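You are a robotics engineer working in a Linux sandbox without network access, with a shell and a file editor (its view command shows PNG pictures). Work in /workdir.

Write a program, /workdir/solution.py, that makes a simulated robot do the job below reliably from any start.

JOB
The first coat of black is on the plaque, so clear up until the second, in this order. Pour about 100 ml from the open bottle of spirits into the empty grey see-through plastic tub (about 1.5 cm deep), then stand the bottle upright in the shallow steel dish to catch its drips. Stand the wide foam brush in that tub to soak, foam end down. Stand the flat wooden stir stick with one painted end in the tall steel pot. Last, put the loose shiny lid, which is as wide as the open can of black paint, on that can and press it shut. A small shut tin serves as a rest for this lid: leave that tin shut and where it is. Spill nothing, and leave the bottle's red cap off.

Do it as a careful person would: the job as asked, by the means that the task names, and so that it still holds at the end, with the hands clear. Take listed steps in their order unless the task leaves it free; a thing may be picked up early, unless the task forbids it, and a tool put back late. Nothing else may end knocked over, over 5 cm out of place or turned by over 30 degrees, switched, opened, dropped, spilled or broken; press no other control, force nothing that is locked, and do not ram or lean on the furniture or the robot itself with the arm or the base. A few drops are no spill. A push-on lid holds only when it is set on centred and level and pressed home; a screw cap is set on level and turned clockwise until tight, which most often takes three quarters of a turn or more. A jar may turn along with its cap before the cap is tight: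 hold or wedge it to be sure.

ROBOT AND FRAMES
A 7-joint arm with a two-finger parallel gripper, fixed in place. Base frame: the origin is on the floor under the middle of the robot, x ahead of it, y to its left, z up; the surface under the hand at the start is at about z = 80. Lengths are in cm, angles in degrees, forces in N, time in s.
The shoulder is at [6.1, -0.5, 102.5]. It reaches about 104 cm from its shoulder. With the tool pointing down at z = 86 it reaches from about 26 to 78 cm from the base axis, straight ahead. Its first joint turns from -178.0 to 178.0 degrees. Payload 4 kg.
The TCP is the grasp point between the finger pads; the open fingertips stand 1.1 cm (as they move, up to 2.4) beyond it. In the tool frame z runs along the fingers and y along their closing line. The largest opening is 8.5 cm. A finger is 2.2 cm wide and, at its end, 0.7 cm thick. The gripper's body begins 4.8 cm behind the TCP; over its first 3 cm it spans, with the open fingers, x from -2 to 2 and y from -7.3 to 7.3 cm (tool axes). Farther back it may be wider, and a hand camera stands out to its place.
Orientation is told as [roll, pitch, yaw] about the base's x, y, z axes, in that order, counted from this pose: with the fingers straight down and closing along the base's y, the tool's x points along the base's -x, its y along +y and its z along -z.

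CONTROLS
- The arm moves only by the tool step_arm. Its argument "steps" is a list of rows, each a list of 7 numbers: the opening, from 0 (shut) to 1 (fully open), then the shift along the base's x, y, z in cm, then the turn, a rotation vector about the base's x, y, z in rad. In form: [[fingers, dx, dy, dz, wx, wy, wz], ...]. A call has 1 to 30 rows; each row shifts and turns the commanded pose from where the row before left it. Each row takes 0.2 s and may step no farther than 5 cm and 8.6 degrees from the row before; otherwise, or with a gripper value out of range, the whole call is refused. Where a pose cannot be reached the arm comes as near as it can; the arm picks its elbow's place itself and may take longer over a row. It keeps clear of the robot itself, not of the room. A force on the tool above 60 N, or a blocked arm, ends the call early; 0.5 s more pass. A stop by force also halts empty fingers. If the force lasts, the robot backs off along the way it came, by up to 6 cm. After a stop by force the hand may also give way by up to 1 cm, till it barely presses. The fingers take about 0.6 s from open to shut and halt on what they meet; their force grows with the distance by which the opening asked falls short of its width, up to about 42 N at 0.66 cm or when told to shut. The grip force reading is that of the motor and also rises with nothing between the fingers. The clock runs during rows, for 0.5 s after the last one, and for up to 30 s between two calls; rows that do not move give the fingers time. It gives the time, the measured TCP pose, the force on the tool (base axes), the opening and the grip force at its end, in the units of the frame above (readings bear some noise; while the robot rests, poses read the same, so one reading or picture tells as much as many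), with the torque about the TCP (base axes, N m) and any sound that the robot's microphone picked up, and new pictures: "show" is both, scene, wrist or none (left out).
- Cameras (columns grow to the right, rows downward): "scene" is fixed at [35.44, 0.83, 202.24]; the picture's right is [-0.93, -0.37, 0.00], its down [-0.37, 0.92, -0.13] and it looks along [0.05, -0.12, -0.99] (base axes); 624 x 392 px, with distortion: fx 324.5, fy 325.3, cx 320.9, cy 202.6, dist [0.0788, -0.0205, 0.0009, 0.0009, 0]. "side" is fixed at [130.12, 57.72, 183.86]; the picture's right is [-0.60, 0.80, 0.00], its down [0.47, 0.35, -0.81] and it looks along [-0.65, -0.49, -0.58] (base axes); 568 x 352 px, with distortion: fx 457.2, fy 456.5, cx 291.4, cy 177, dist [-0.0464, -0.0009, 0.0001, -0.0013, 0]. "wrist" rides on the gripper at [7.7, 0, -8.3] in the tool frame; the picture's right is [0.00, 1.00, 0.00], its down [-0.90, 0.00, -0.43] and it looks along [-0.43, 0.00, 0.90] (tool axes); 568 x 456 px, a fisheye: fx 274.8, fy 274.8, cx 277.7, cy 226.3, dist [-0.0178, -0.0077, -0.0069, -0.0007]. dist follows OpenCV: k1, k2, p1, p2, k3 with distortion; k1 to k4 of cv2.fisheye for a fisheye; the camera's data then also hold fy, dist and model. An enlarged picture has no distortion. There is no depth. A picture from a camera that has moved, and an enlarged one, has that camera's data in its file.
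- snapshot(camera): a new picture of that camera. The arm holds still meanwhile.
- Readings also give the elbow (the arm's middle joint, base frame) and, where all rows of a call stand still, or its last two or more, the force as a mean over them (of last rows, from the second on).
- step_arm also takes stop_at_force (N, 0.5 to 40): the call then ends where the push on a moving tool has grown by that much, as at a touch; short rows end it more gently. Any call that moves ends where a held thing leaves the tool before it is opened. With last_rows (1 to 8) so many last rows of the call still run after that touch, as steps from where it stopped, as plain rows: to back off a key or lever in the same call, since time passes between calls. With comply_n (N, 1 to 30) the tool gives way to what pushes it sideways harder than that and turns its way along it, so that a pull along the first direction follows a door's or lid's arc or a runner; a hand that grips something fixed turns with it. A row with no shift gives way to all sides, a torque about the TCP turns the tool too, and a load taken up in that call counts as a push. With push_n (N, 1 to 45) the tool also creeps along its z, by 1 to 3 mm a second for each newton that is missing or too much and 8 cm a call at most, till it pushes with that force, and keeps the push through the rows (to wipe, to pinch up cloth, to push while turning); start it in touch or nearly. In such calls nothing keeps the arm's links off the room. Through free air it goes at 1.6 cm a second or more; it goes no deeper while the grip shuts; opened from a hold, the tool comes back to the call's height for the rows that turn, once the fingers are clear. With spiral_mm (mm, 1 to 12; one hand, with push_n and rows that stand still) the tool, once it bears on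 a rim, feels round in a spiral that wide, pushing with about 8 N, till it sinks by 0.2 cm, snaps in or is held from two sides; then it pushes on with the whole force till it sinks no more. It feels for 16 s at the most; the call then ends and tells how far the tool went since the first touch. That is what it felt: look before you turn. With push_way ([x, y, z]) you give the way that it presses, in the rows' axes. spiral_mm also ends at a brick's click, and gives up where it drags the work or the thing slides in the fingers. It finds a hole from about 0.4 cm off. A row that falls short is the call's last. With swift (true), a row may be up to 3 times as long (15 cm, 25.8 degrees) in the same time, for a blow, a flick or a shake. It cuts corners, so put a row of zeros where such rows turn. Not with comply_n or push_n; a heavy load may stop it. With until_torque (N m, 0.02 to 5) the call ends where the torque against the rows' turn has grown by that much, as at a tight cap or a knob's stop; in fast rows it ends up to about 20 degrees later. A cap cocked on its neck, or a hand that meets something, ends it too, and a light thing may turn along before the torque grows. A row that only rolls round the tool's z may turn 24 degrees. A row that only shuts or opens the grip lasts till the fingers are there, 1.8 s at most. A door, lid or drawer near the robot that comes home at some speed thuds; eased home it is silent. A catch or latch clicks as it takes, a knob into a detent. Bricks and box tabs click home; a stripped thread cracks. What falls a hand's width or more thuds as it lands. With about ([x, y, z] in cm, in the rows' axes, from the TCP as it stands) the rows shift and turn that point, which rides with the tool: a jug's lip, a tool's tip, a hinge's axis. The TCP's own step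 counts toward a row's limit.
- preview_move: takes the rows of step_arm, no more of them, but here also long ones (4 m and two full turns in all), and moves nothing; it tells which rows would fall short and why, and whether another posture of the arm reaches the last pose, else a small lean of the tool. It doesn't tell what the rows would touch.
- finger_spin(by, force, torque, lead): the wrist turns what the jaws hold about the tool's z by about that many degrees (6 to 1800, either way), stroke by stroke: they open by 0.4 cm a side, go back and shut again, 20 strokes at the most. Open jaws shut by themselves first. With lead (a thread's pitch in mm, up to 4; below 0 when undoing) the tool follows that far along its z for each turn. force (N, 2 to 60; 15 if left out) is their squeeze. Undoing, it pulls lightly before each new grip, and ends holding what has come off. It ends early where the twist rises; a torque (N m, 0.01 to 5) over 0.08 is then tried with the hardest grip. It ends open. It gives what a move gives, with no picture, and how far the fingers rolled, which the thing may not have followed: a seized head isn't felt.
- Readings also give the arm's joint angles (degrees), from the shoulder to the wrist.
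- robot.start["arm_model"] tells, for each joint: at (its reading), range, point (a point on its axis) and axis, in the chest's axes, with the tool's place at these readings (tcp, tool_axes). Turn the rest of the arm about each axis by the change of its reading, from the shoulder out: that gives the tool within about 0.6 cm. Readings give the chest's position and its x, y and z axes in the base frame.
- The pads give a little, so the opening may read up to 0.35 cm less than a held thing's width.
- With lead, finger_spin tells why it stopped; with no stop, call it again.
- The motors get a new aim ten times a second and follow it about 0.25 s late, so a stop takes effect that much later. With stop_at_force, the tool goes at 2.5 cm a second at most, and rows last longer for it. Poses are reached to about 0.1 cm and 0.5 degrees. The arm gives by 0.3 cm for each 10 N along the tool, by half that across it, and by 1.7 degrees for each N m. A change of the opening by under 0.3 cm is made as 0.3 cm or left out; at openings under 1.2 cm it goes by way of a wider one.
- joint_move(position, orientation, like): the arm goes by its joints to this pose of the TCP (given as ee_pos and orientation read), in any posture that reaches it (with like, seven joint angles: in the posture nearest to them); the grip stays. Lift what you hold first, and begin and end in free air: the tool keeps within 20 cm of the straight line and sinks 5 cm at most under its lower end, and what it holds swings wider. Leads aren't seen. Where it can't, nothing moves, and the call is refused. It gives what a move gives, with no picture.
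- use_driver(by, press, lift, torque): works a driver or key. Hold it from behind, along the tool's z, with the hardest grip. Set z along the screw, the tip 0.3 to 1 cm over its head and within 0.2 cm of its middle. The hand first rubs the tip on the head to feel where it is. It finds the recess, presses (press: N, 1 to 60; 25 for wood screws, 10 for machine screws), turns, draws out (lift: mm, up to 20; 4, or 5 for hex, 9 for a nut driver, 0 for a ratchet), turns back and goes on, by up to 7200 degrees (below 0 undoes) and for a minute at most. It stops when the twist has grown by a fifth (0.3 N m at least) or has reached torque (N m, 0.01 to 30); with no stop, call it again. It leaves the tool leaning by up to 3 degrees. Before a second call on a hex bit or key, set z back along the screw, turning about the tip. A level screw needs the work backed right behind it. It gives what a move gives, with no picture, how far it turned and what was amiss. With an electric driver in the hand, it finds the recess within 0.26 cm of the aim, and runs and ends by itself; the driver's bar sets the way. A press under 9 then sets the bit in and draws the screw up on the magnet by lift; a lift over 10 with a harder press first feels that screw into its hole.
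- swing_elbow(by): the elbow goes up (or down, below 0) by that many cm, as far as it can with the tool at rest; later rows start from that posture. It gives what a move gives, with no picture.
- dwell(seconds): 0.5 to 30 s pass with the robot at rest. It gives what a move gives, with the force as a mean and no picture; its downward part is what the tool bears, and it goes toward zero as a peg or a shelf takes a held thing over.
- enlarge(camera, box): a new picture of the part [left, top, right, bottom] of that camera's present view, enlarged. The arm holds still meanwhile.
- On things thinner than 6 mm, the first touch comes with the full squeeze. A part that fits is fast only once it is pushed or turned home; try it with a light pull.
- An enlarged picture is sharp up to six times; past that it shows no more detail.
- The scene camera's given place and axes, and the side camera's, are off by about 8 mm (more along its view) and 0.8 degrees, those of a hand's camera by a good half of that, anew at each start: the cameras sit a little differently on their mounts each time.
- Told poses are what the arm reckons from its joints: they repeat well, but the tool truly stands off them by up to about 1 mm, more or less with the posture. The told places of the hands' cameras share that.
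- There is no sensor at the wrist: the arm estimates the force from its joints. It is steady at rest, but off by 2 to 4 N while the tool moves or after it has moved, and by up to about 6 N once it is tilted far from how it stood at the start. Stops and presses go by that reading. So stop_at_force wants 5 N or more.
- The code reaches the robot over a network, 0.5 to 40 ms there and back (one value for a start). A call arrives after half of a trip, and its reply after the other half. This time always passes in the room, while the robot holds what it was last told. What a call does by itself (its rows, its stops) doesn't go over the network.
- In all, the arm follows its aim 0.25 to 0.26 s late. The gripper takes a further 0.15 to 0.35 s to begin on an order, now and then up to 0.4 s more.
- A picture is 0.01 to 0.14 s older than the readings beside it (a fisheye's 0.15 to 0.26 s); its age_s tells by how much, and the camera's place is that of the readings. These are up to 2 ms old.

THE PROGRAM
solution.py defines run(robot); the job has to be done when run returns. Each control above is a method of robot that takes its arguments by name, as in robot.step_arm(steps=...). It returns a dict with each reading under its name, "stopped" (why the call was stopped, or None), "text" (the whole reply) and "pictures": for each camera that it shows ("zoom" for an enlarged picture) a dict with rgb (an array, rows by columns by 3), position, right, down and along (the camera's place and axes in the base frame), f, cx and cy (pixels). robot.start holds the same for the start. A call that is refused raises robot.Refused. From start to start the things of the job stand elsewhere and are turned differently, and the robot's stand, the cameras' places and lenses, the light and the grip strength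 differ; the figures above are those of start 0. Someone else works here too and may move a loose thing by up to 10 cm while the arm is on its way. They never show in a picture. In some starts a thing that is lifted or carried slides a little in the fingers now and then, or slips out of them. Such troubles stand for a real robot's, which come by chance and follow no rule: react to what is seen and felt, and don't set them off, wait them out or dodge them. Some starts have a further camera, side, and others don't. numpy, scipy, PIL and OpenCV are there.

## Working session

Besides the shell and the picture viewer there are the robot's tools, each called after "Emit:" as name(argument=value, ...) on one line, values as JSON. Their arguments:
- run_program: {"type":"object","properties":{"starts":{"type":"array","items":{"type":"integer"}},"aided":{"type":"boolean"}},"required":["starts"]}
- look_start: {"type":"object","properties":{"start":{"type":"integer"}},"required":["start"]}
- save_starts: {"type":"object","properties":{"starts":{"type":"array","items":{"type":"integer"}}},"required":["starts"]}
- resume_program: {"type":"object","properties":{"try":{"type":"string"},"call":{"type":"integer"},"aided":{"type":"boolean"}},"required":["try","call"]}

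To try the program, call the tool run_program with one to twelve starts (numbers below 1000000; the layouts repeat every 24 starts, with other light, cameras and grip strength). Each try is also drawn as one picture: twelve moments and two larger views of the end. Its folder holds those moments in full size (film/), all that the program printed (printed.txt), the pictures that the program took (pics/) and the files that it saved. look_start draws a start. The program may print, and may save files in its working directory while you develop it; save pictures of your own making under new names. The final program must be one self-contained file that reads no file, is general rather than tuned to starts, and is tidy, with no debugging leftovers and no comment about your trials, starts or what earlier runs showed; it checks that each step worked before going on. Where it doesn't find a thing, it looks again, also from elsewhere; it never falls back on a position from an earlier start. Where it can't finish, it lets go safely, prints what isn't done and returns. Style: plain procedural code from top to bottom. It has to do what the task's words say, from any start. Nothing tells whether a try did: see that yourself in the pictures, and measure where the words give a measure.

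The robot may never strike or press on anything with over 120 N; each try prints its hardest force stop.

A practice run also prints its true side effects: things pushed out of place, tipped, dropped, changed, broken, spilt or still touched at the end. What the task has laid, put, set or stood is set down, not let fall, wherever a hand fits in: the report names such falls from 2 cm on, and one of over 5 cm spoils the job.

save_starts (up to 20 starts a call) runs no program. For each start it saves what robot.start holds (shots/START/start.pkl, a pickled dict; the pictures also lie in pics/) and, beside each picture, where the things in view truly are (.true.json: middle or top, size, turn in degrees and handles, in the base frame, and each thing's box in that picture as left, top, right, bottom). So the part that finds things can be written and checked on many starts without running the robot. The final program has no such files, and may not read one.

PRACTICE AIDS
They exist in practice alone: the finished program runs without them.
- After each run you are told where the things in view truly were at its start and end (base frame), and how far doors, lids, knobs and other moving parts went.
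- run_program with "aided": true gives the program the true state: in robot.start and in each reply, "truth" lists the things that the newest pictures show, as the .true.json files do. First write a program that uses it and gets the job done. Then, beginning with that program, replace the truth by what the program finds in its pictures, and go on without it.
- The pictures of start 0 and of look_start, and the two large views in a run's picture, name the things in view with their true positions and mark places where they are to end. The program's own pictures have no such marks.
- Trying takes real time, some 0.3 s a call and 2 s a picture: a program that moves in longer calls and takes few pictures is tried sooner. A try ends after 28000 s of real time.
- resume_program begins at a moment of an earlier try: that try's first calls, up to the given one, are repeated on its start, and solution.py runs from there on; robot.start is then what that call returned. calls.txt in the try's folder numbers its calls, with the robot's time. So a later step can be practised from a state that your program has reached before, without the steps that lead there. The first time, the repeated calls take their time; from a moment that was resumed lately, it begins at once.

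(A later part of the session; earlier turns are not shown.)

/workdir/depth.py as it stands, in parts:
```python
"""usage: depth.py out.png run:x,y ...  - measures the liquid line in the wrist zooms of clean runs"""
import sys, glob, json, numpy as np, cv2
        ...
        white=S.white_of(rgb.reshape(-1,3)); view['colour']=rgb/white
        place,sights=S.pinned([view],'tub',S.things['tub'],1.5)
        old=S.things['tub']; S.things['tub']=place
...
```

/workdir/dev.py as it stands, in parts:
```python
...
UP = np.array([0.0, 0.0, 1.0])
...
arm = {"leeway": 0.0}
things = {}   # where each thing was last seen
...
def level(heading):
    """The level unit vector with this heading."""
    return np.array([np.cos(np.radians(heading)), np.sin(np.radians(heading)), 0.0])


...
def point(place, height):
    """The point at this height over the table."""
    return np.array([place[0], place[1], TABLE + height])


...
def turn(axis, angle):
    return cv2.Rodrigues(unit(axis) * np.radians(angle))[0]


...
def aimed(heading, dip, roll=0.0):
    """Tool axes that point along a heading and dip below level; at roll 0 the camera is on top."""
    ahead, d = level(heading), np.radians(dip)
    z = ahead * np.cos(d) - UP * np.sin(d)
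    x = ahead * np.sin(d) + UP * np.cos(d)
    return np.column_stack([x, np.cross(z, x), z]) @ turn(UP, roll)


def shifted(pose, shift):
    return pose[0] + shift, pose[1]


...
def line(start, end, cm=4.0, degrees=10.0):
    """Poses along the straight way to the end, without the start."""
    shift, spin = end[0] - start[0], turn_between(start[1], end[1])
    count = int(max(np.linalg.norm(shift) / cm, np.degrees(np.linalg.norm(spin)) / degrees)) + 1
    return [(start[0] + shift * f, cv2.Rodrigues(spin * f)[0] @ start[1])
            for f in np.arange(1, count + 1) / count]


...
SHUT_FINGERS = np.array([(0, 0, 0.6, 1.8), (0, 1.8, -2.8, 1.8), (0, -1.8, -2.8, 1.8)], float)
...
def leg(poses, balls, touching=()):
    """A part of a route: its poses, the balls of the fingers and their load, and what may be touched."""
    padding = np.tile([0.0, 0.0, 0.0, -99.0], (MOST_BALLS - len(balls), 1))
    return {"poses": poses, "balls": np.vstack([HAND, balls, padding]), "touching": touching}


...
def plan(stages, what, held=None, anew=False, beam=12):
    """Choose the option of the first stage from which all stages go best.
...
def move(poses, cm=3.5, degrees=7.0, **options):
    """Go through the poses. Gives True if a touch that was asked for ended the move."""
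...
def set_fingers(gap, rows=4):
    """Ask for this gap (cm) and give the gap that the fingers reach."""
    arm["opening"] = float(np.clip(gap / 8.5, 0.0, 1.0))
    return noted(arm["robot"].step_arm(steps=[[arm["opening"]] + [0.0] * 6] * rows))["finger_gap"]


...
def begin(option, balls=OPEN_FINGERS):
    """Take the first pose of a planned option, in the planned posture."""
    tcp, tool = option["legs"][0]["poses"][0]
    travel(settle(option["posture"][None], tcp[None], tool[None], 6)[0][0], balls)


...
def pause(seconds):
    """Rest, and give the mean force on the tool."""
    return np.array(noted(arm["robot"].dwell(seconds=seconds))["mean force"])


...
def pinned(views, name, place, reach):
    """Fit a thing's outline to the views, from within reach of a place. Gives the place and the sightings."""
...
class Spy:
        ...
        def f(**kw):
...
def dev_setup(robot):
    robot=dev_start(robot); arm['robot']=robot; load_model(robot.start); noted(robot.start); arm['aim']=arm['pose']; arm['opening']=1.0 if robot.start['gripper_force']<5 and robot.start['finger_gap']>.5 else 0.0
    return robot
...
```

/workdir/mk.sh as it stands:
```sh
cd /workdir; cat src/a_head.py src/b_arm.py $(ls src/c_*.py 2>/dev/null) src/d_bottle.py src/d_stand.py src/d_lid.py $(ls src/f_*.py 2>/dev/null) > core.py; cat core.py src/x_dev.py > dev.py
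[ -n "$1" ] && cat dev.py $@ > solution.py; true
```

Emit:
run_program(starts=[225,226,227,228,229,230,231,232,233,234,235,241])

```text
start 225: the program ran to its end; ended at 618 s after 385 calls; force stops 0; side effects: none; picture: runs/052_start225/film.png
truly, at the start (base frame, cm): spirits bottle middle [60.8, -28.0, 92.1], turned -126.0 degrees; rinsing tub middle [48.1, -38.2, 84.7], turned -46.0 degrees; dish top [40.4, -2.3, 80.4], turned 102.0 degrees; wide foam brush middle [33.1, -50.4, 80.8], turned 33.0 degrees; stir stick middle [48.8, -18.8, 80.2], turned 52.0 degrees; brush pot middle [-0.3, -35.7, 85.2], turned -108.0 degrees; black enamel can middle [53.8, -52.7, 85.4], turned 109.0 degrees; black enamel can lid middle [23.3, -30.4, 87.9], turned -135.0 degrees; small enamel tin middle [23.3, -30.4, 83.5], turned -135.0 degrees; steel parts dish middle [40.4, -2.3, 82.0], turned 102.0 degrees
truly, at the end (base frame, cm): spirits bottle middle [40.3, -2.2, 92.5], turned -114.0 degrees; rinsing tub middle [48.1, -38.2, 84.7], turned -46.0 degrees; wide foam brush middle [50.5, -34.5, 90.0], turned -121.0 degrees; stir stick middle [-5.3, -35.5, 93.1], turned -3.0 degrees; brush pot middle [-0.4, -35.6, 85.2], turned -107.0 degrees; black enamel can middle [53.8, -52.7, 85.4], turned 109.0 degrees; black enamel can lid middle [53.8, -52.7, 90.8], turned -125.0 degrees; wide foam brush head middle [47.9, -38.8, 83.3]; paint can key middle [77.7, -63.7, 80.3], turned -135.0 degrees; lid middle [23.3, -30.4, 87.3], turned -135.0 degrees; small enamel tin middle [23.3, -30.4, 83.5], turned -135.0 degrees
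truly, parts that move: desk fan vanes turns from 0 (shut) to 180 (open) degrees: 0 at the start, 0 to 0 on the way, 0 at the end; desk fan speed dial turns from 0 (shut) to 120 (open) degrees: 0 at the start, 0 to 0 on the way, 0 at the end; turntable tray turns from 0 (shut) to 360 (open) degrees: -0 at the start, -0 to -0 on the way, -0 at the end
Trying to stand the stick in the pot: a move ended early (stopped in row 7: the held thing left the tool; the commanded pose is now the measured one).
All done.

start 226: the program ran to its end; ended at 508 s after 321 calls; force stops 0; side effects: none; picture: runs/052_start226/film.png
truly, at the start (base frame, cm): spirits bottle middle [59.4, 39.5, 92.1], turned -84.0 degrees; rinsing tub middle [66.9, 20.0, 84.7], turned -85.0 degrees; dish top [25.8, 48.5, 80.4], turned -4.0 degrees; wide foam brush middle [59.4, -8.3, 80.8], turned -20.0 degrees; stir stick middle [49.3, 17.9, 80.2], turned 103.0 degrees; brush pot middle [34.8, -39.3, 85.2], turned -34.0 degrees; black enamel can middle [76.2, 0.8, 85.4], turned 80.0 degrees; black enamel can lid middle [38.0, -5.0, 87.9], turned -90.0 degrees; small enamel tin middle [38.0, -5.0, 83.5], turned -90.0 degrees
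truly, at the end (base frame, cm): spirits bottle middle [25.7, 48.6, 92.5], turned 23.0 degrees; rinsing tub middle [66.9, 20.0, 84.7], turned -85.0 degrees; wide foam brush middle [68.0, 24.2, 90.0], turned -103.0 degrees; stir stick middle [39.5, -37.9, 93.1], turned -164.0 degrees; brush pot middle [34.8, -39.3, 85.2], turned -34.0 degrees; black enamel can middle [76.2, 0.8, 85.4], turned 80.0 degrees; black enamel can lid middle [76.2, 0.8, 90.8], turned -105.0 degrees; wide foam brush head middle [66.9, 19.4, 83.3]; paint can key middle [100.0, 9.8, 80.3], turned -90.0 degrees; lid middle [38.0, -5.0, 87.3], turned -90.0 degrees
truly, parts that move: turntable tray turns from 0 (shut) to 360 (open) degrees: -0 at the start, -0 to -0 on the way, -0 at the end
All done.

start 227: the program ran to its end; ended at 527 s after 339 calls; force stops 0; side effects: none; picture: runs/052_start227/film.png
truly, at the start (base frame, cm): spirits bottle middle [63.9, -15.2, 92.1], turned 78.0 degrees; rinsing tub middle [50.0, -34.1, 84.7], turned -94.0 degrees; dish top [42.5, 5.6, 80.4], turned -31.0 degrees; wide foam brush middle [28.1, -44.4, 80.8], turned -169.0 degrees; stir stick middle [45.3, -19.8, 80.2], turned -135.0 degrees; brush pot middle [4.0, -31.0, 85.2], turned 35.0 degrees; black enamel can middle [57.9, -60.3, 85.4], turned 123.0 degrees; steel parts dish middle [42.5, 5.6, 82.0], turned -31.0 degrees; black enamel can lid middle [23.3, -30.4, 87.9], turned -135.0 degrees
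truly, at the end (base frame, cm): spirits bottle middle [42.5, 5.4, 92.5], turned 86.0 degrees; rinsing tub middle [50.0, -34.1, 84.7], turned -94.0 degrees; wide foam brush middle [53.9, -31.7, 90.5], turned -149.0 degrees; stir stick middle [0.0, -33.7, 93.1], turned 33.0 degrees; brush pot middle [4.0, -31.0, 85.2], turned 35.0 degrees; black enamel can middle [58.0, -60.4, 85.4], turned 123.0 degrees; black enamel can lid middle [58.0, -60.4, 90.8], turned -40.0 degrees; paint can key middle [77.7, -63.7, 80.3], turned -135.0 degrees; wide foam brush head middle [50.1, -34.0, 83.5]
truly, parts that move: desk fan speed dial turns from 0 (shut) to 120 (open) degrees: 0 at the start, 0 to 0 on the way, 0 at the end; left table drawer slides from 0 (shut) to 320 (open) mm: 0 at the start, 0 to 0 on the way, 0 at the end; middle table drawer slides from 0 (shut) to 320 (open) mm: 0 at the start, 0 to 0 on the way, 0 at the end; turntable tray turns from 0 (shut) to 360 (open) degrees: -0 at the start, -0 to -0 on the way, -0 at the end
All done.

start 228: the program ran to its end; ended at 504 s after 327 calls; force stops 0; side effects: none; picture: runs/052_start228/film.png
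truly, at the start (base frame, cm): spirits bottle middle [61.4, -10.9, 92.1], turned -81.0 degrees; rinsing tub middle [61.7, -39.1, 84.7], turned 134.0 degrees; dish top [32.9, -15.3, 80.4], turned -63.0 degrees; wide foam brush middle [25.9, -51.0, 80.8], turned -174.0 degrees; stir stick middle [46.0, -29.8, 80.2], turned 64.0 degrees; brush pot middle [2.3, -61.1, 85.2], turned -85.0 degrees; black enamel can middle [60.1, -62.9, 85.4], turned -88.0 degrees; black enamel can lid middle [23.3, -37.5, 87.9], turned -135.0 degrees; small enamel tin middle [23.3, -37.5, 83.5], turned -135.0 degrees; steel parts dish middle [32.9, -15.3, 82.0], turned -63.0 degrees
truly, at the end (base frame, cm): spirits bottle middle [33.0, -15.2, 92.5], turned -125.0 degrees; rinsing tub middle [61.7, -39.1, 84.7], turned 134.0 degrees; wide foam brush middle [65.4, -36.9, 89.8], turned -149.0 degrees; stir stick middle [7.0, -62.0, 93.1], turned 169.0 degrees; brush pot middle [2.3, -61.1, 85.2], turned -85.0 degrees; black enamel can middle [60.2, -63.0, 85.4], turned -88.0 degrees; black enamel can lid middle [60.2, -63.0, 90.8], turned -145.0 degrees; wide foam brush head middle [61.0, -39.5, 83.3]; paint can key middle [77.7, -70.8, 80.3], turned -135.0 degrees
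truly, parts that move: turntable tray turns from 0 (shut) to 360 (open) degrees: -0 at the start, -0 to -0 on the way, -0 at the end
All done.

start 229: the program ran to its end; ended at 512 s after 328 calls; force stops 0; side effects: none; picture: runs/052_start229/film.png
truly, at the start (base frame, cm): spirits bottle middle [70.4, -11.9, 92.1], turned 44.0 degrees; rinsing tub middle [62.0, -36.7, 84.7], turned -90.0 degrees; dish top [50.1, 0.4, 80.4], turned -83.0 degrees; wide foam brush middle [42.0, -50.4, 80.8], turned -121.0 degrees; stir stick middle [48.8, -23.3, 80.2], turned -135.0 degrees; brush pot middle [16.4, -50.2, 85.2], turned 25.0 degrees; black enamel can middle [56.1, -59.0, 85.4], turned -138.0 degrees; steel parts dish middle [50.1, 0.4, 82.0], turned -83.0 degrees
truly, at the end (base frame, cm): spirits bottle middle [50.2, 0.5, 92.5], turned 25.0 degrees; rinsing tub middle [62.0, -36.7, 84.7], turned -90.0 degrees; wide foam brush middle [66.2, -35.8, 89.8], turned -167.0 degrees; stir stick middle [20.7, -52.5, 93.1], turned 152.0 degrees; brush pot middle [16.4, -50.2, 85.2], turned 25.0 degrees; black enamel can middle [56.2, -59.1, 85.4], turned -138.0 degrees; black enamel can lid middle [56.2, -59.1, 90.8], turned -167.0 degrees; wide foam brush head middle [61.1, -36.9, 83.2]; paint can key middle [81.2, -67.3, 80.3], turned -135.0 degrees; lid middle [26.9, -33.9, 87.3], turned -135.0 degrees; small enamel tin middle [26.9, -33.9, 83.5], turned -135.0 degrees
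truly, parts that move: turntable tray turns from 0 (shut) to 360 (open) degrees: -0 at the start, -0 to -0 on the way, -0 at the end
All done.

start 230: the program ran to its end; ended at 531 s after 339 calls; force stops 0; side effects: none; picture: runs/052_start230/film.png
truly, at the start (base frame, cm): spirits bottle middle [72.3, -20.7, 92.1], turned 38.0 degrees; rinsing tub middle [64.2, -34.2, 84.7], turned 36.0 degrees; dish top [59.9, 16.3, 80.4], turned -134.0 degrees; wide foam brush middle [38.2, -46.3, 80.8], turned 154.0 degrees; stir stick middle [51.6, -25.0, 80.2], turned -151.0 degrees; brush pot middle [11.5, -39.4, 85.2], turned 176.0 degrees; black enamel can middle [61.2, -61.1, 85.4], turned -120.0 degrees; black enamel can lid middle [26.9, -33.9, 87.9], turned -135.0 degrees; small enamel tin middle [26.9, -33.9, 83.5], turned -135.0 degrees; wide foam brush head middle [30.7, -42.7, 81.1]
truly, at the end (base frame, cm): spirits bottle middle [59.9, 16.3, 92.5], turned 72.0 degrees; rinsing tub middle [64.2, -34.2, 84.7], turned 36.0 degrees; wide foam brush middle [67.7, -31.7, 89.9], turned -143.0 degrees; stir stick middle [15.8, -41.7, 93.1], turned 152.0 degrees; brush pot middle [11.5, -39.4, 85.2], turned 176.0 degrees; black enamel can middle [61.4, -61.3, 85.4], turned -120.0 degrees; black enamel can lid middle [61.4, -61.3, 90.8], turned -84.0 degrees; paint can key middle [81.2, -67.3, 80.3], turned -135.0 degrees; wide foam brush head middle [63.6, -34.7, 83.3]
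truly, parts that move: left table drawer slides from 0 (shut) to 320 (open) mm: 0 at the start, 0 to 0 on the way, 0 at the end; turntable tray turns from 0 (shut) to 360 (open) degrees: -0 at the start, -0 to -0 on the way, -0 at the end
All done.

start 231: the program ran to its end; ended at 524 s after 329 calls; force stops 0; side effects: none; picture: runs/052_start231/film.png
truly, at the start (base frame, cm): spirits bottle middle [82.6, -8.0, 92.1], turned 179.0 degrees; rinsing tub middle [66.5, -18.8, 84.7], turned 158.0 degrees; dish top [60.7, 18.2, 80.4], turned -46.0 degrees; wide foam brush middle [44.0, -36.6, 80.8], turned 99.0 degrees; stir stick middle [48.0, -23.1, 80.2], turned -61.0 degrees; brush pot middle [5.3, -59.0, 85.2], turned -45.0 degrees; black enamel can middle [66.6, -60.2, 85.4], turned 119.0 degrees; black enamel can lid middle [30.4, -30.4, 87.9], turned -135.0 degrees; small enamel tin middle [30.4, -30.4, 83.5], turned -135.0 degrees; wide foam brush head middle [42.7, -28.4, 81.1]
truly, at the end (base frame, cm): spirits bottle middle [60.9, 18.2, 92.5], turned -171.0 degrees; rinsing tub middle [66.5, -18.8, 84.7], turned 158.0 degrees; dish top [60.7, 18.2, 80.4], turned -46.0 degrees; wide foam brush middle [65.7, -23.4, 90.5], turned 80.0 degrees; stir stick middle [1.2, -61.6, 93.1], turned 32.0 degrees; brush pot middle [5.3, -59.0, 85.2], turned -45.0 degrees; black enamel can middle [66.7, -60.3, 85.4], turned 119.0 degrees; black enamel can lid middle [66.7, -60.3, 90.8], turned -152.0 degrees; paint can key middle [84.8, -63.7, 80.3], turned -135.0 degrees
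truly, parts that move: left table drawer slides from 0 (shut) to 320 (open) mm: 0 at the start, 0 to 0 on the way, 0 at the end; turntable tray turns from 0 (shut) to 360 (open) degrees: -0 at the start, -0 to -0 on the way, -0 at the end
All done.

start 232: the program ran to its end; ended at 506 s after 328 calls; force stops 0; side effects: none; picture: runs/052_start232/film.png
truly, at the start (base frame, cm): spirits bottle middle [72.6, -6.0, 92.1], turned 36.0 degrees; rinsing tub middle [59.8, -30.7, 84.7], turned -107.0 degrees; dish top [44.9, -9.8, 80.4], turned 63.0 degrees; wide foam brush middle [47.4, -42.4, 80.8], turned 125.0 degrees; stir stick middle [52.3, -19.8, 80.2], turned -135.0 degrees; brush pot middle [2.6, -38.4, 85.2], turned 179.0 degrees; black enamel can middle [63.9, -60.8, 85.4], turned -27.0 degrees; steel parts dish middle [44.9, -9.8, 82.0], turned 63.0 degrees
truly, at the end (base frame, cm): spirits bottle middle [44.9, -9.8, 92.5], turned -2.0 degrees; rinsing tub middle [59.8, -30.7, 84.7], turned -107.0 degrees; wide foam brush middle [63.0, -27.3, 90.5], turned -132.0 degrees; stir stick middle [5.7, -42.1, 93.1], turned 130.0 degrees; brush pot middle [2.6, -38.4, 85.2], turned 179.0 degrees; black enamel can middle [64.0, -60.9, 85.4], turned -27.0 degrees; black enamel can lid middle [64.0, -60.9, 90.8], turned -176.0 degrees; paint can key middle [84.8, -63.7, 80.3], turned -135.0 degrees; wide foam brush head middle [59.9, -30.7, 83.5]; half-painted plaque middle [33.8, -84.6, 82.8], turned -113.0 degrees; scrap pine board middle [35.3, -84.8, 80.9], turned -113.0 degrees
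truly, parts that move: turntable tray turns from 0 (shut) to 360 (open) degrees: -0 at the start, -0 to -0 on the way, -0 at the end
All done.

start 233: the program ran to its end; ended at 625 s after 378 calls; force stops 0; side effects: none; picture: runs/052_start233/film.png
truly, at the start (base frame, cm): spirits bottle middle [68.7, -18.2, 92.1], turned -60.0 degrees; rinsing tub middle [51.6, -35.1, 84.7], turned -23.0 degrees; dish top [54.9, -1.6, 80.4], turned 131.0 degrees; wide foam brush middle [44.7, -54.4, 80.8], turned -169.0 degrees; stir stick middle [45.3, -26.9, 80.2], turned -135.0 degrees; brush pot middle [0.8, -38.7, 85.2], turned -46.0 degrees; black enamel can middle [63.4, -63.8, 85.4], turned -146.0 degrees; black enamel can lid middle [23.3, -37.5, 87.9], turned -135.0 degrees; small enamel tin middle [23.3, -37.5, 83.5], turned -135.0 degrees; wide foam brush head middle [36.5, -55.9, 81.1]; steel parts dish middle [54.9, -1.6, 82.0], turned 131.0 degrees
truly, at the end (base frame, cm): spirits bottle middle [55.2, -1.9, 92.5], turned -62.0 degrees; rinsing tub middle [51.6, -35.1, 84.7], turned -23.0 degrees; wide foam brush middle [55.4, -33.0, 89.8], turned -152.0 degrees; stir stick middle [4.2, -42.2, 93.1], turned 135.0 degrees; brush pot middle [0.8, -38.7, 85.2], turned -45.0 degrees; black enamel can middle [63.6, -64.0, 85.4], turned -146.0 degrees; black enamel can lid middle [63.6, -64.0, 90.8], turned -72.0 degrees; paint can key middle [77.7, -70.8, 80.3], turned -135.0 degrees; wide foam brush head middle [50.8, -35.5, 83.3]
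truly, parts that move: desk fan vanes turns from 0 (shut) to 180 (open) degrees: 0 at the start, 0 to 0 on the way, 0 at the end; turntable tray turns from 0 (shut) to 360 (open) degrees: -0 at the start, -0 to -0 on the way, -0 at the end; left table drawer slides from 0 (shut) to 320 (open) mm: 0 at the start, 0 to 0 on the way, 0 at the end; middle table drawer slides from 0 (shut) to 320 (open) mm: 0 at the start, 0 to 0 on the way, 0 at the end; desk fan speed dial turns from 0 (shut) to 120 (open) degrees: 0 at the start, 0 to 0 on the way, 0 at the end
Trying to stand the stick in the pot: a move ended early (stopped in row 8: the held thing left the tool; the commanded pose is now the measured one).
All done.

start 234: the program ran to its end; ended at 567 s after 356 calls; force stops 0; side effects: none; picture: runs/052_start234/film.png
truly, at the start (base frame, cm): spirits bottle middle [47.7, 35.7, 92.1], turned -12.0 degrees; rinsing tub middle [55.0, 1.8, 84.7], turned 178.0 degrees; dish top [26.6, 13.1, 80.4], turned 22.0 degrees; wide foam brush middle [53.7, -24.9, 80.8], turned -114.0 degrees; stir stick middle [46.0, 13.0, 80.2], turned -90.0 degrees; brush pot middle [25.4, -27.0, 85.2], turned -156.0 degrees; black enamel can middle [72.3, -10.6, 85.4], turned 168.0 degrees; black enamel can lid middle [38.0, -10.0, 87.9], turned -90.0 degrees; small enamel tin middle [38.0, -10.0, 83.5], turned -90.0 degrees; steel parts dish middle [26.6, 13.1, 82.0], turned 22.0 degrees
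truly, at the end (base frame, cm): spirits bottle middle [26.5, 13.1, 92.5], turned -49.0 degrees; rinsing tub middle [55.0, 1.8, 84.7], turned 178.0 degrees; dish top [26.6, 13.1, 80.4], turned 22.0 degrees; wide foam brush middle [57.3, 5.7, 90.4], turned -119.0 degrees; stir stick middle [30.3, -27.1, 93.1], turned 179.0 degrees; brush pot middle [25.4, -27.1, 85.2], turned -156.0 degrees; black enamel can middle [72.3, -10.6, 85.4], turned 168.0 degrees; black enamel can lid middle [72.3, -10.6, 90.8], turned -66.0 degrees; wide foam brush head middle [55.0, 1.7, 83.4]; lid middle [38.0, -10.0, 87.3], turned -90.0 degrees; paint can key middle [100.0, 4.8, 80.3], turned -90.0 degrees; small enamel tin middle [38.0, -10.0, 83.5], turned -90.0 degrees; half-painted plaque middle [78.7, -46.0, 82.8], turned -68.0 degrees; scrap pine board middle [79.9, -45.1, 80.9], turned -68.0 degrees
truly, parts that move: turntable tray turns from 0 (shut) to 360 (open) degrees: -0 at the start, -0 to -0 on the way, -0 at the end
Trying to stand the stick in the pot: the fingers missed the stick.
All done.

start 235: the program ran to its end; ended at 536 s after 331 calls; force stops 0; side effects: none; picture: runs/052_start235/film.png
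truly, at the start (base frame, cm): spirits bottle middle [62.2, -21.8, 92.1], turned -142.0 degrees; rinsing tub middle [44.1, -33.6, 84.7], turned 14.0 degrees; dish top [52.8, 4.6, 80.4], turned -110.0 degrees; wide foam brush middle [22.3, -47.6, 80.8], turned -81.0 degrees; stir stick middle [45.3, -19.8, 80.2], turned -135.0 degrees; brush pot middle [1.5, -43.1, 85.2], turned 149.0 degrees; black enamel can middle [64.2, -57.4, 85.4], turned -160.0 degrees; black enamel can lid middle [23.3, -30.4, 87.9], turned -135.0 degrees; steel parts dish middle [52.8, 4.6, 82.0], turned -110.0 degrees
truly, at the end (base frame, cm): spirits bottle middle [52.7, 4.7, 92.5], turned -130.0 degrees; rinsing tub middle [44.1, -33.6, 84.7], turned 14.0 degrees; wide foam brush middle [47.8, -30.7, 90.5], turned -142.0 degrees; stir stick middle [5.0, -46.4, 93.2], turned 136.0 degrees; brush pot middle [1.5, -43.1, 85.2], turned 149.0 degrees; black enamel can middle [64.3, -57.5, 85.4], turned -160.0 degrees; black enamel can lid middle [64.3, -57.5, 90.8], turned -158.0 degrees; paint can key middle [77.7, -63.7, 80.3], turned -135.0 degrees; wide foam brush head middle [44.3, -33.5, 83.5]
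truly, parts that move: turntable tray turns from 0 (shut) to 360 (open) degrees: -0 at the start, -0 to -0 on the way, -0 at the end; desk fan speed dial turns from 0 (shut) to 120 (open) degrees: 0 at the start, 0 to 0 on the way, 0 at the end
All done.

start 241: the simulator could not run this start; take another
```

```bash
cd /workdir && python - <<'EOF'
s=open('depth.py').read()
s=s.replace("place,sights=S.pinned([view],'tub',S.things['tub'],1.5)","place,sights=max((S.pinned([view],'tub',S.things['tub']+o,0.7) for o in ([0,0],[.5,0],[-.5,0],[0,.5],[0,-.5])),key=lambda f:f[1][0]['score'] if f[1] else 0)")
open('depth.py','w').write(s)
EOF
python depth.py /tmp/d052.png 052_start225:48.1,-38.2 052_start226:66.9,20 052_start227:50,-34.1 052_start228:61.7,-39.1 052_start229:62,-36.7 052_start230:64.2,-34.2 052_start231:66.5,-18.8 052_start232:59.8,-30.7 052_start233:51.6,-35.1 052_start234:55,1.8 052_start235:44.1,-33.6 049_start213:61.1,16.7
```

```text
052_start225 [(1.52, 74), (1.92, 103)]
052_start226 [(1.81, 95), (2.2, 123)]
052_start227 [(1.38, 64), (1.8, 94)]
052_start228 [(1.42, 67), (2.01, 109)]
052_start229 [(1.47, 70), (1.9, 101)]
052_start230 [(1.47, 71), (1.93, 104)]
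052_start231 [(1.4, 65), (1.93, 104)]
052_start232 [(1.69, 86), (1.9, 102)]
052_start233 [(1.48, 72), (1.96, 106)]
052_start234 [(1.2, 51), (1.79, 94)]
052_start235 [(1.28, 57), (1.88, 100)]
049_start213 [None]
```

View /tmp/d052.png

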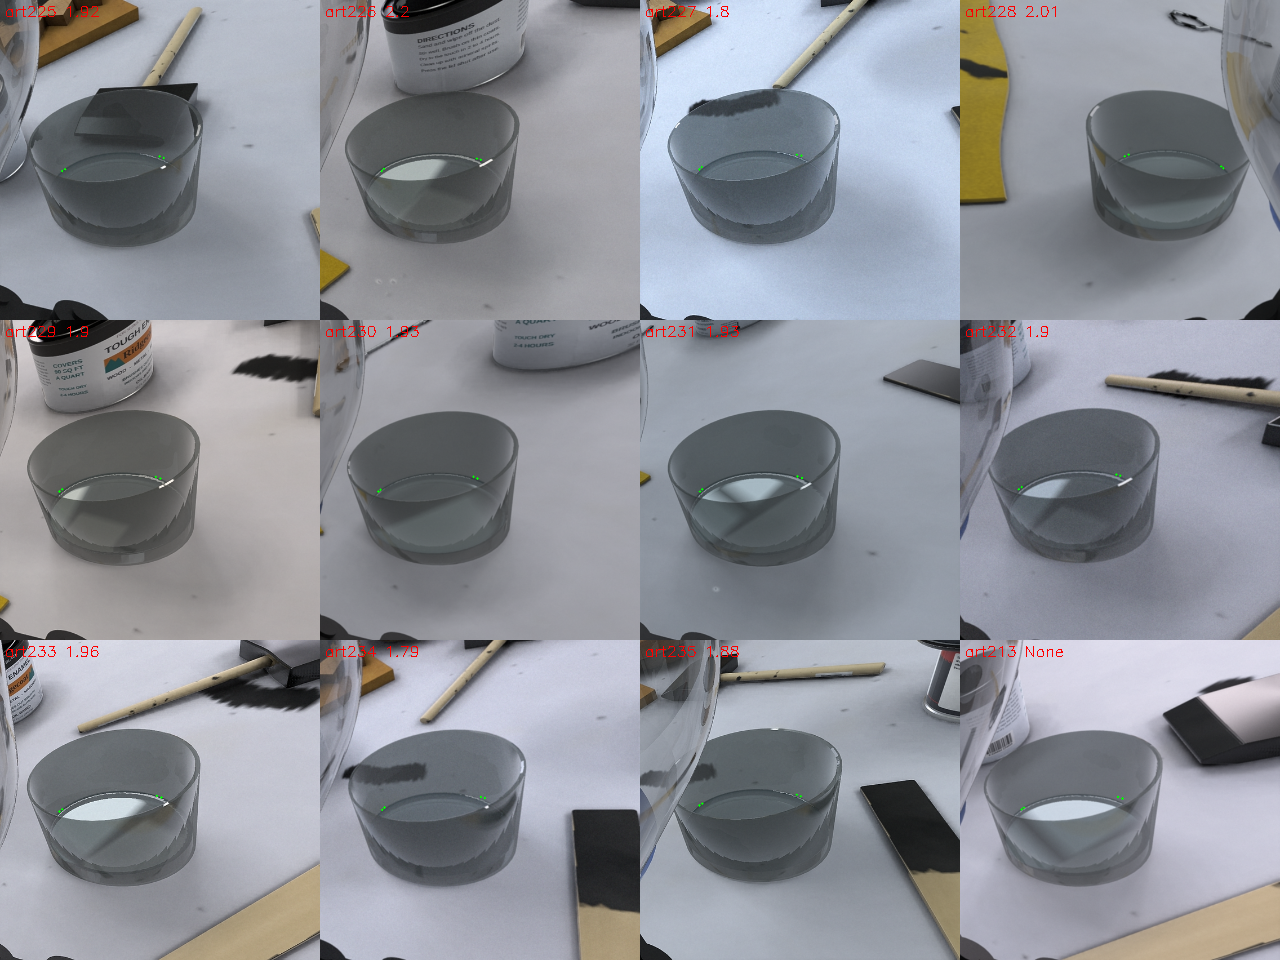

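```bash
cd /workdir && sed -n 112,185p runs/052_start226/calls.txt | tr '\n' ';'; cat > src/e25.py <<'EOF'
def run(robot):
    import traceback
    robot=dev_setup(robot)
    try:
        arm.update(held=None,cameras=['wrist','scene'])
        things.update(bottle=np.array([25.7,48.6]),dish=np.array([25.8,48.5]),tub=np.array([66.9,20.]),can=np.array([76.2,.8]),lid=np.array([38.,-5]),pot=np.array([34.8,-39.3]))
        def dumps(*_):
            out=[]
            for h in range(0,360,30):
                for sd in (-1,1):
                    for hh in (25,40):
                      for ax in (0,90,180,270):
                        hold=point(things['tub']+4.9*level(h)[:2],8.5),aimed(h+90*sd,90); up=shifted(hold,hh*UP)
                        tips=[(up[0],turn(level(h+ax),a)@up[1]) for a in range(-10,-111,-10)]
                        out.append({'hold':hold,'up':up,'tips':tips,'legs':[leg([up]+line(up,hold)+line(hold,up)+tips,SHUT_FINGERS,['tub'])]})
            return out
        o=plan([dumps],'dump',anew=True); set_fingers(3); begin(o); move([o['hold']],cm=2); set_fingers(0); move([o['up']],cm=2); move(o['tips'],degrees=4); pause(8)
    except Exception: print(traceback.format_exc()[-1500:])
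EOF
sed -i 's/\[-1\]$/[int(__import__("os").environ.get("K","-1"))]/' depth2.py; K=0 python depth2.py /tmp/d2a.png 052_start226:66.9,20; python depth2.py /tmp/d2b.png 052_start226:66.9,20; python -c "
from PIL import Image;import numpy as np
Image.fromarray(np.vstack([np.array(Image.open(f'/tmp/d2{k}.png')) for k in 'ab'])).save('/tmp/d2.png')"
```

```text
112 163.0 s dwell;113 164.0 s dwell;114 165.1 s dwell;115 170.4 s step_arm;116 170.4 s snapshot;117 175.9 s step_arm;118 176.9 s dwell;119 176.9 s snapshot;120 177.1 s snapshot;121 177.2 s snapshot;122 177.3 s enlarge;123 183.6 s step_arm;124 184.7 s dwell;125 184.7 s snapshot;126 184.8 s snapshot;127 184.9 s snapshot;128 191.2 s step_arm;129 192.2 s dwell;130 192.2 s snapshot;131 192.3 s snapshot;132 192.5 s snapshot;133 196.7 s step_arm;134 197.8 s dwell;135 198.8 s dwell;136 199.8 s dwell;137 200.9 s dwell;138 200.9 s snapshot;139 201.9 s step_arm;140 203.0 s dwell;141 204.0 s dwell;142 205.0 s dwell;143 206.1 s dwell;144 206.1 s snapshot;145 207.1 s step_arm;146 208.1 s dwell;147 209.1 s dwell;148 213.6 s step_arm;149 213.7 s snapshot;150 218.2 s step_arm;151 219.2 s dwell;152 219.3 s snapshot;153 219.4 s snapshot;154 219.5 s snapshot;155 219.6 s enlarge;156 226.5 s step_arm;157 228.4 s step_arm;158 229.5 s dwell;159 229.5 s snapshot;160 229.6 s snapshot;161 229.7 s snapshot;162 231.1 s step_arm;163 231.8 s step_arm;164 233.1 s step_arm;165 234.2 s dwell;166 234.2 s snapshot;167 234.3 s snapshot;168 234.4 s snapshot;169 238.1 s step_arm;170 240.2 s step_arm;171 242.0 s step_arm;172 244.1 s step_arm;173 245.2 s dwell;174 245.2 s snapshot;175 245.3 s snapshot;176 245.4 s snapshot;177 267.3 s dwell;178 267.3 s snapshot;179 267.4 s snapshot;180 267.5 s snapshot;181 282.6 s step_arm;182 284.7 s joint_move;183 287.6 s joint_move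;184 290.5 s joint_move;185 293.5 s joint_move;052_start226 [-0.6390148  -1.07595913] [0.19]
[(np.float64(1.22), np.float64(0.29)), (np.float64(1.88), np.float64(0.4))]
052_start226 [-0.64092063 -1.11687305] [0.19]
[(np.float64(1.55), np.float64(0.46)), (np.float64(2.24), np.float64(0.39))]
```

View /tmp/d2.png

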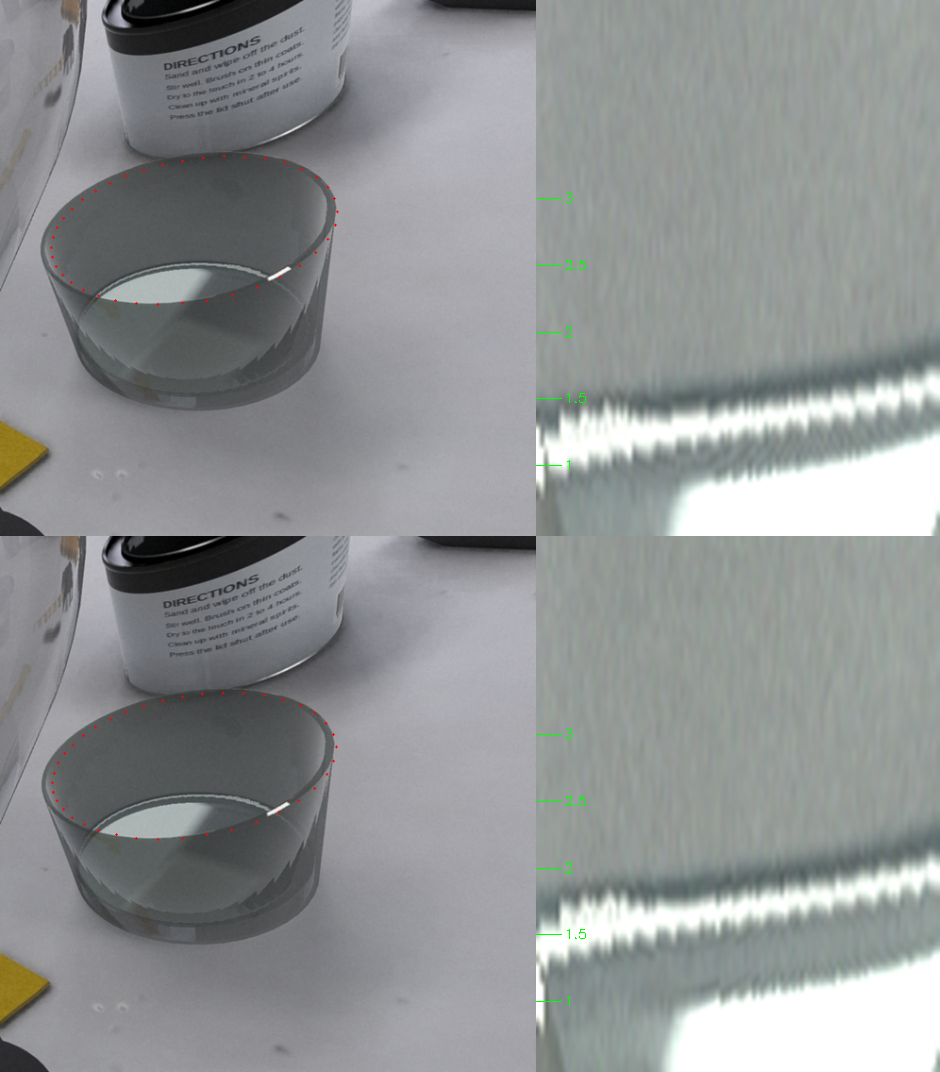

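```bash
cd /workdir && sh mk.sh src/e25.py
```

```text
(no output)
```

Emit:
resume_program(try="052_start226", call=173, aided=true)

```text
start 226: the program ran to its end; ended at 245 s after 0 calls; force stops 0; side effects: none; picture: runs/053_start226/film.png
truly, at the start (base frame, cm): spirits bottle middle [59.4, 39.5, 92.1], turned -84.0 degrees; rinsing tub middle [66.9, 20.0, 84.7], turned -85.0 degrees; dish top [25.8, 48.5, 80.4], turned -4.0 degrees; wide foam brush middle [59.4, -8.3, 80.8], turned -20.0 degrees; stir stick middle [49.3, 17.9, 80.2], turned 103.0 degrees; brush pot middle [34.8, -39.3, 85.2], turned -34.0 degrees; black enamel can middle [76.2, 0.8, 85.4], turned 80.0 degrees; black enamel can lid middle [38.0, -5.0, 87.9], turned -90.0 degrees; small enamel tin middle [38.0, -5.0, 83.5], turned -90.0 degrees
truly, at the end (base frame, cm): spirits bottle middle [25.7, 48.6, 92.5], turned 23.0 degrees; rinsing tub middle [66.9, 20.0, 84.7], turned -85.0 degrees; dish top [25.8, 48.5, 80.4], turned -4.0 degrees; wide foam brush middle [59.4, -8.3, 80.8], turned -20.0 degrees; stir stick middle [49.3, 17.9, 80.2], turned 103.0 degrees; brush pot middle [34.8, -39.3, 85.2], turned -34.0 degrees; black enamel can middle [76.2, 0.8, 85.4], turned 80.0 degrees; steel parts dish middle [25.8, 48.5, 82.0], turned -4.0 degrees; lid middle [50.0, 50.0, 81.1], turned -90.0 degrees
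```

```bash
cd /workdir && cat runs/053_start226/out.txt
```

```text
Traceback (most recent call last):
  File "solution.py", line 2267, in run
    o=plan([dumps],'dump',anew=True); set_fingers(3); begin(o); move([o['hold']],cm=2); set_fingers(0); move([o['up']],cm=2); move(o['tips'],degrees=4); pause(8)
  File "solution.py", line 290, in plan
    raise NoWay(f"no clear way to {what}")
<run_path>.NoWay: no clear way to dump
```

```bash
cd /workdir && python - <<'EOF'
s=open('src/e25.py').read()
s=s.replace("for hh in (25,40):","for hh,dip in ((15,90),(25,90),(25,70),(25,55)):").replace("aimed(h+90*sd,90)","aimed(h+90*sd,dip)").replace("arm.update(held=None,","arm.update(held=None,leeway=1.2,")
open('src/e25.py','w').write(s)
EOF
sh mk.sh src/e25.py
```

```text
(no output)
```

Emit:
resume_program(try="052_start226", call=173, aided=true)

```text
start 226: the program ran to its end; ended at 283 s after 10 calls; force stops 0; side effects: rinse jar tipped; spilled 84 ml or g; spilled 17 ml, which were soaked up; rinse jar was pushed out of place; rinse jar is still touched; something was spilt; picture: runs/054_start226/film.png
truly, at the start (base frame, cm): spirits bottle middle [59.4, 39.5, 92.1], turned -84.0 degrees; rinsing tub middle [66.9, 20.0, 84.7], turned -85.0 degrees; dish top [25.8, 48.5, 80.4], turned -4.0 degrees; wide foam brush middle [59.4, -8.3, 80.8], turned -20.0 degrees; stir stick middle [49.3, 17.9, 80.2], turned 103.0 degrees; brush pot middle [34.8, -39.3, 85.2], turned -34.0 degrees; black enamel can middle [76.2, 0.8, 85.4], turned 80.0 degrees; black enamel can lid middle [38.0, -5.0, 87.9], turned -90.0 degrees; small enamel tin middle [38.0, -5.0, 83.5], turned -90.0 degrees
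truly, at the end (base frame, cm): spirits bottle middle [25.7, 48.6, 92.5], turned 23.0 degrees; rinsing tub middle [67.0, 10.1, 110.4], turned 80.0 degrees; wide foam brush middle [59.4, -8.3, 80.8], turned -20.0 degrees; stir stick middle [49.3, 17.9, 80.2], turned 103.0 degrees; brush pot middle [34.8, -39.3, 85.2], turned -34.0 degrees; black enamel can middle [76.2, 0.8, 85.4], turned 80.0 degrees; wide foam brush head middle [67.3, -11.1, 81.1]; black enamel can lid middle [38.0, -5.0, 87.9], turned -90.0 degrees
truly, parts that move: desk fan vanes turns from 0 (shut) to 180 (open) degrees: 0 at the start, 0 to 0 on the way, 0 at the end
```

```bash
cd /workdir && cp final_052.py solution.py && cmp solution.py runs/052_start225/solution.py && echo same
```

```text
same
```

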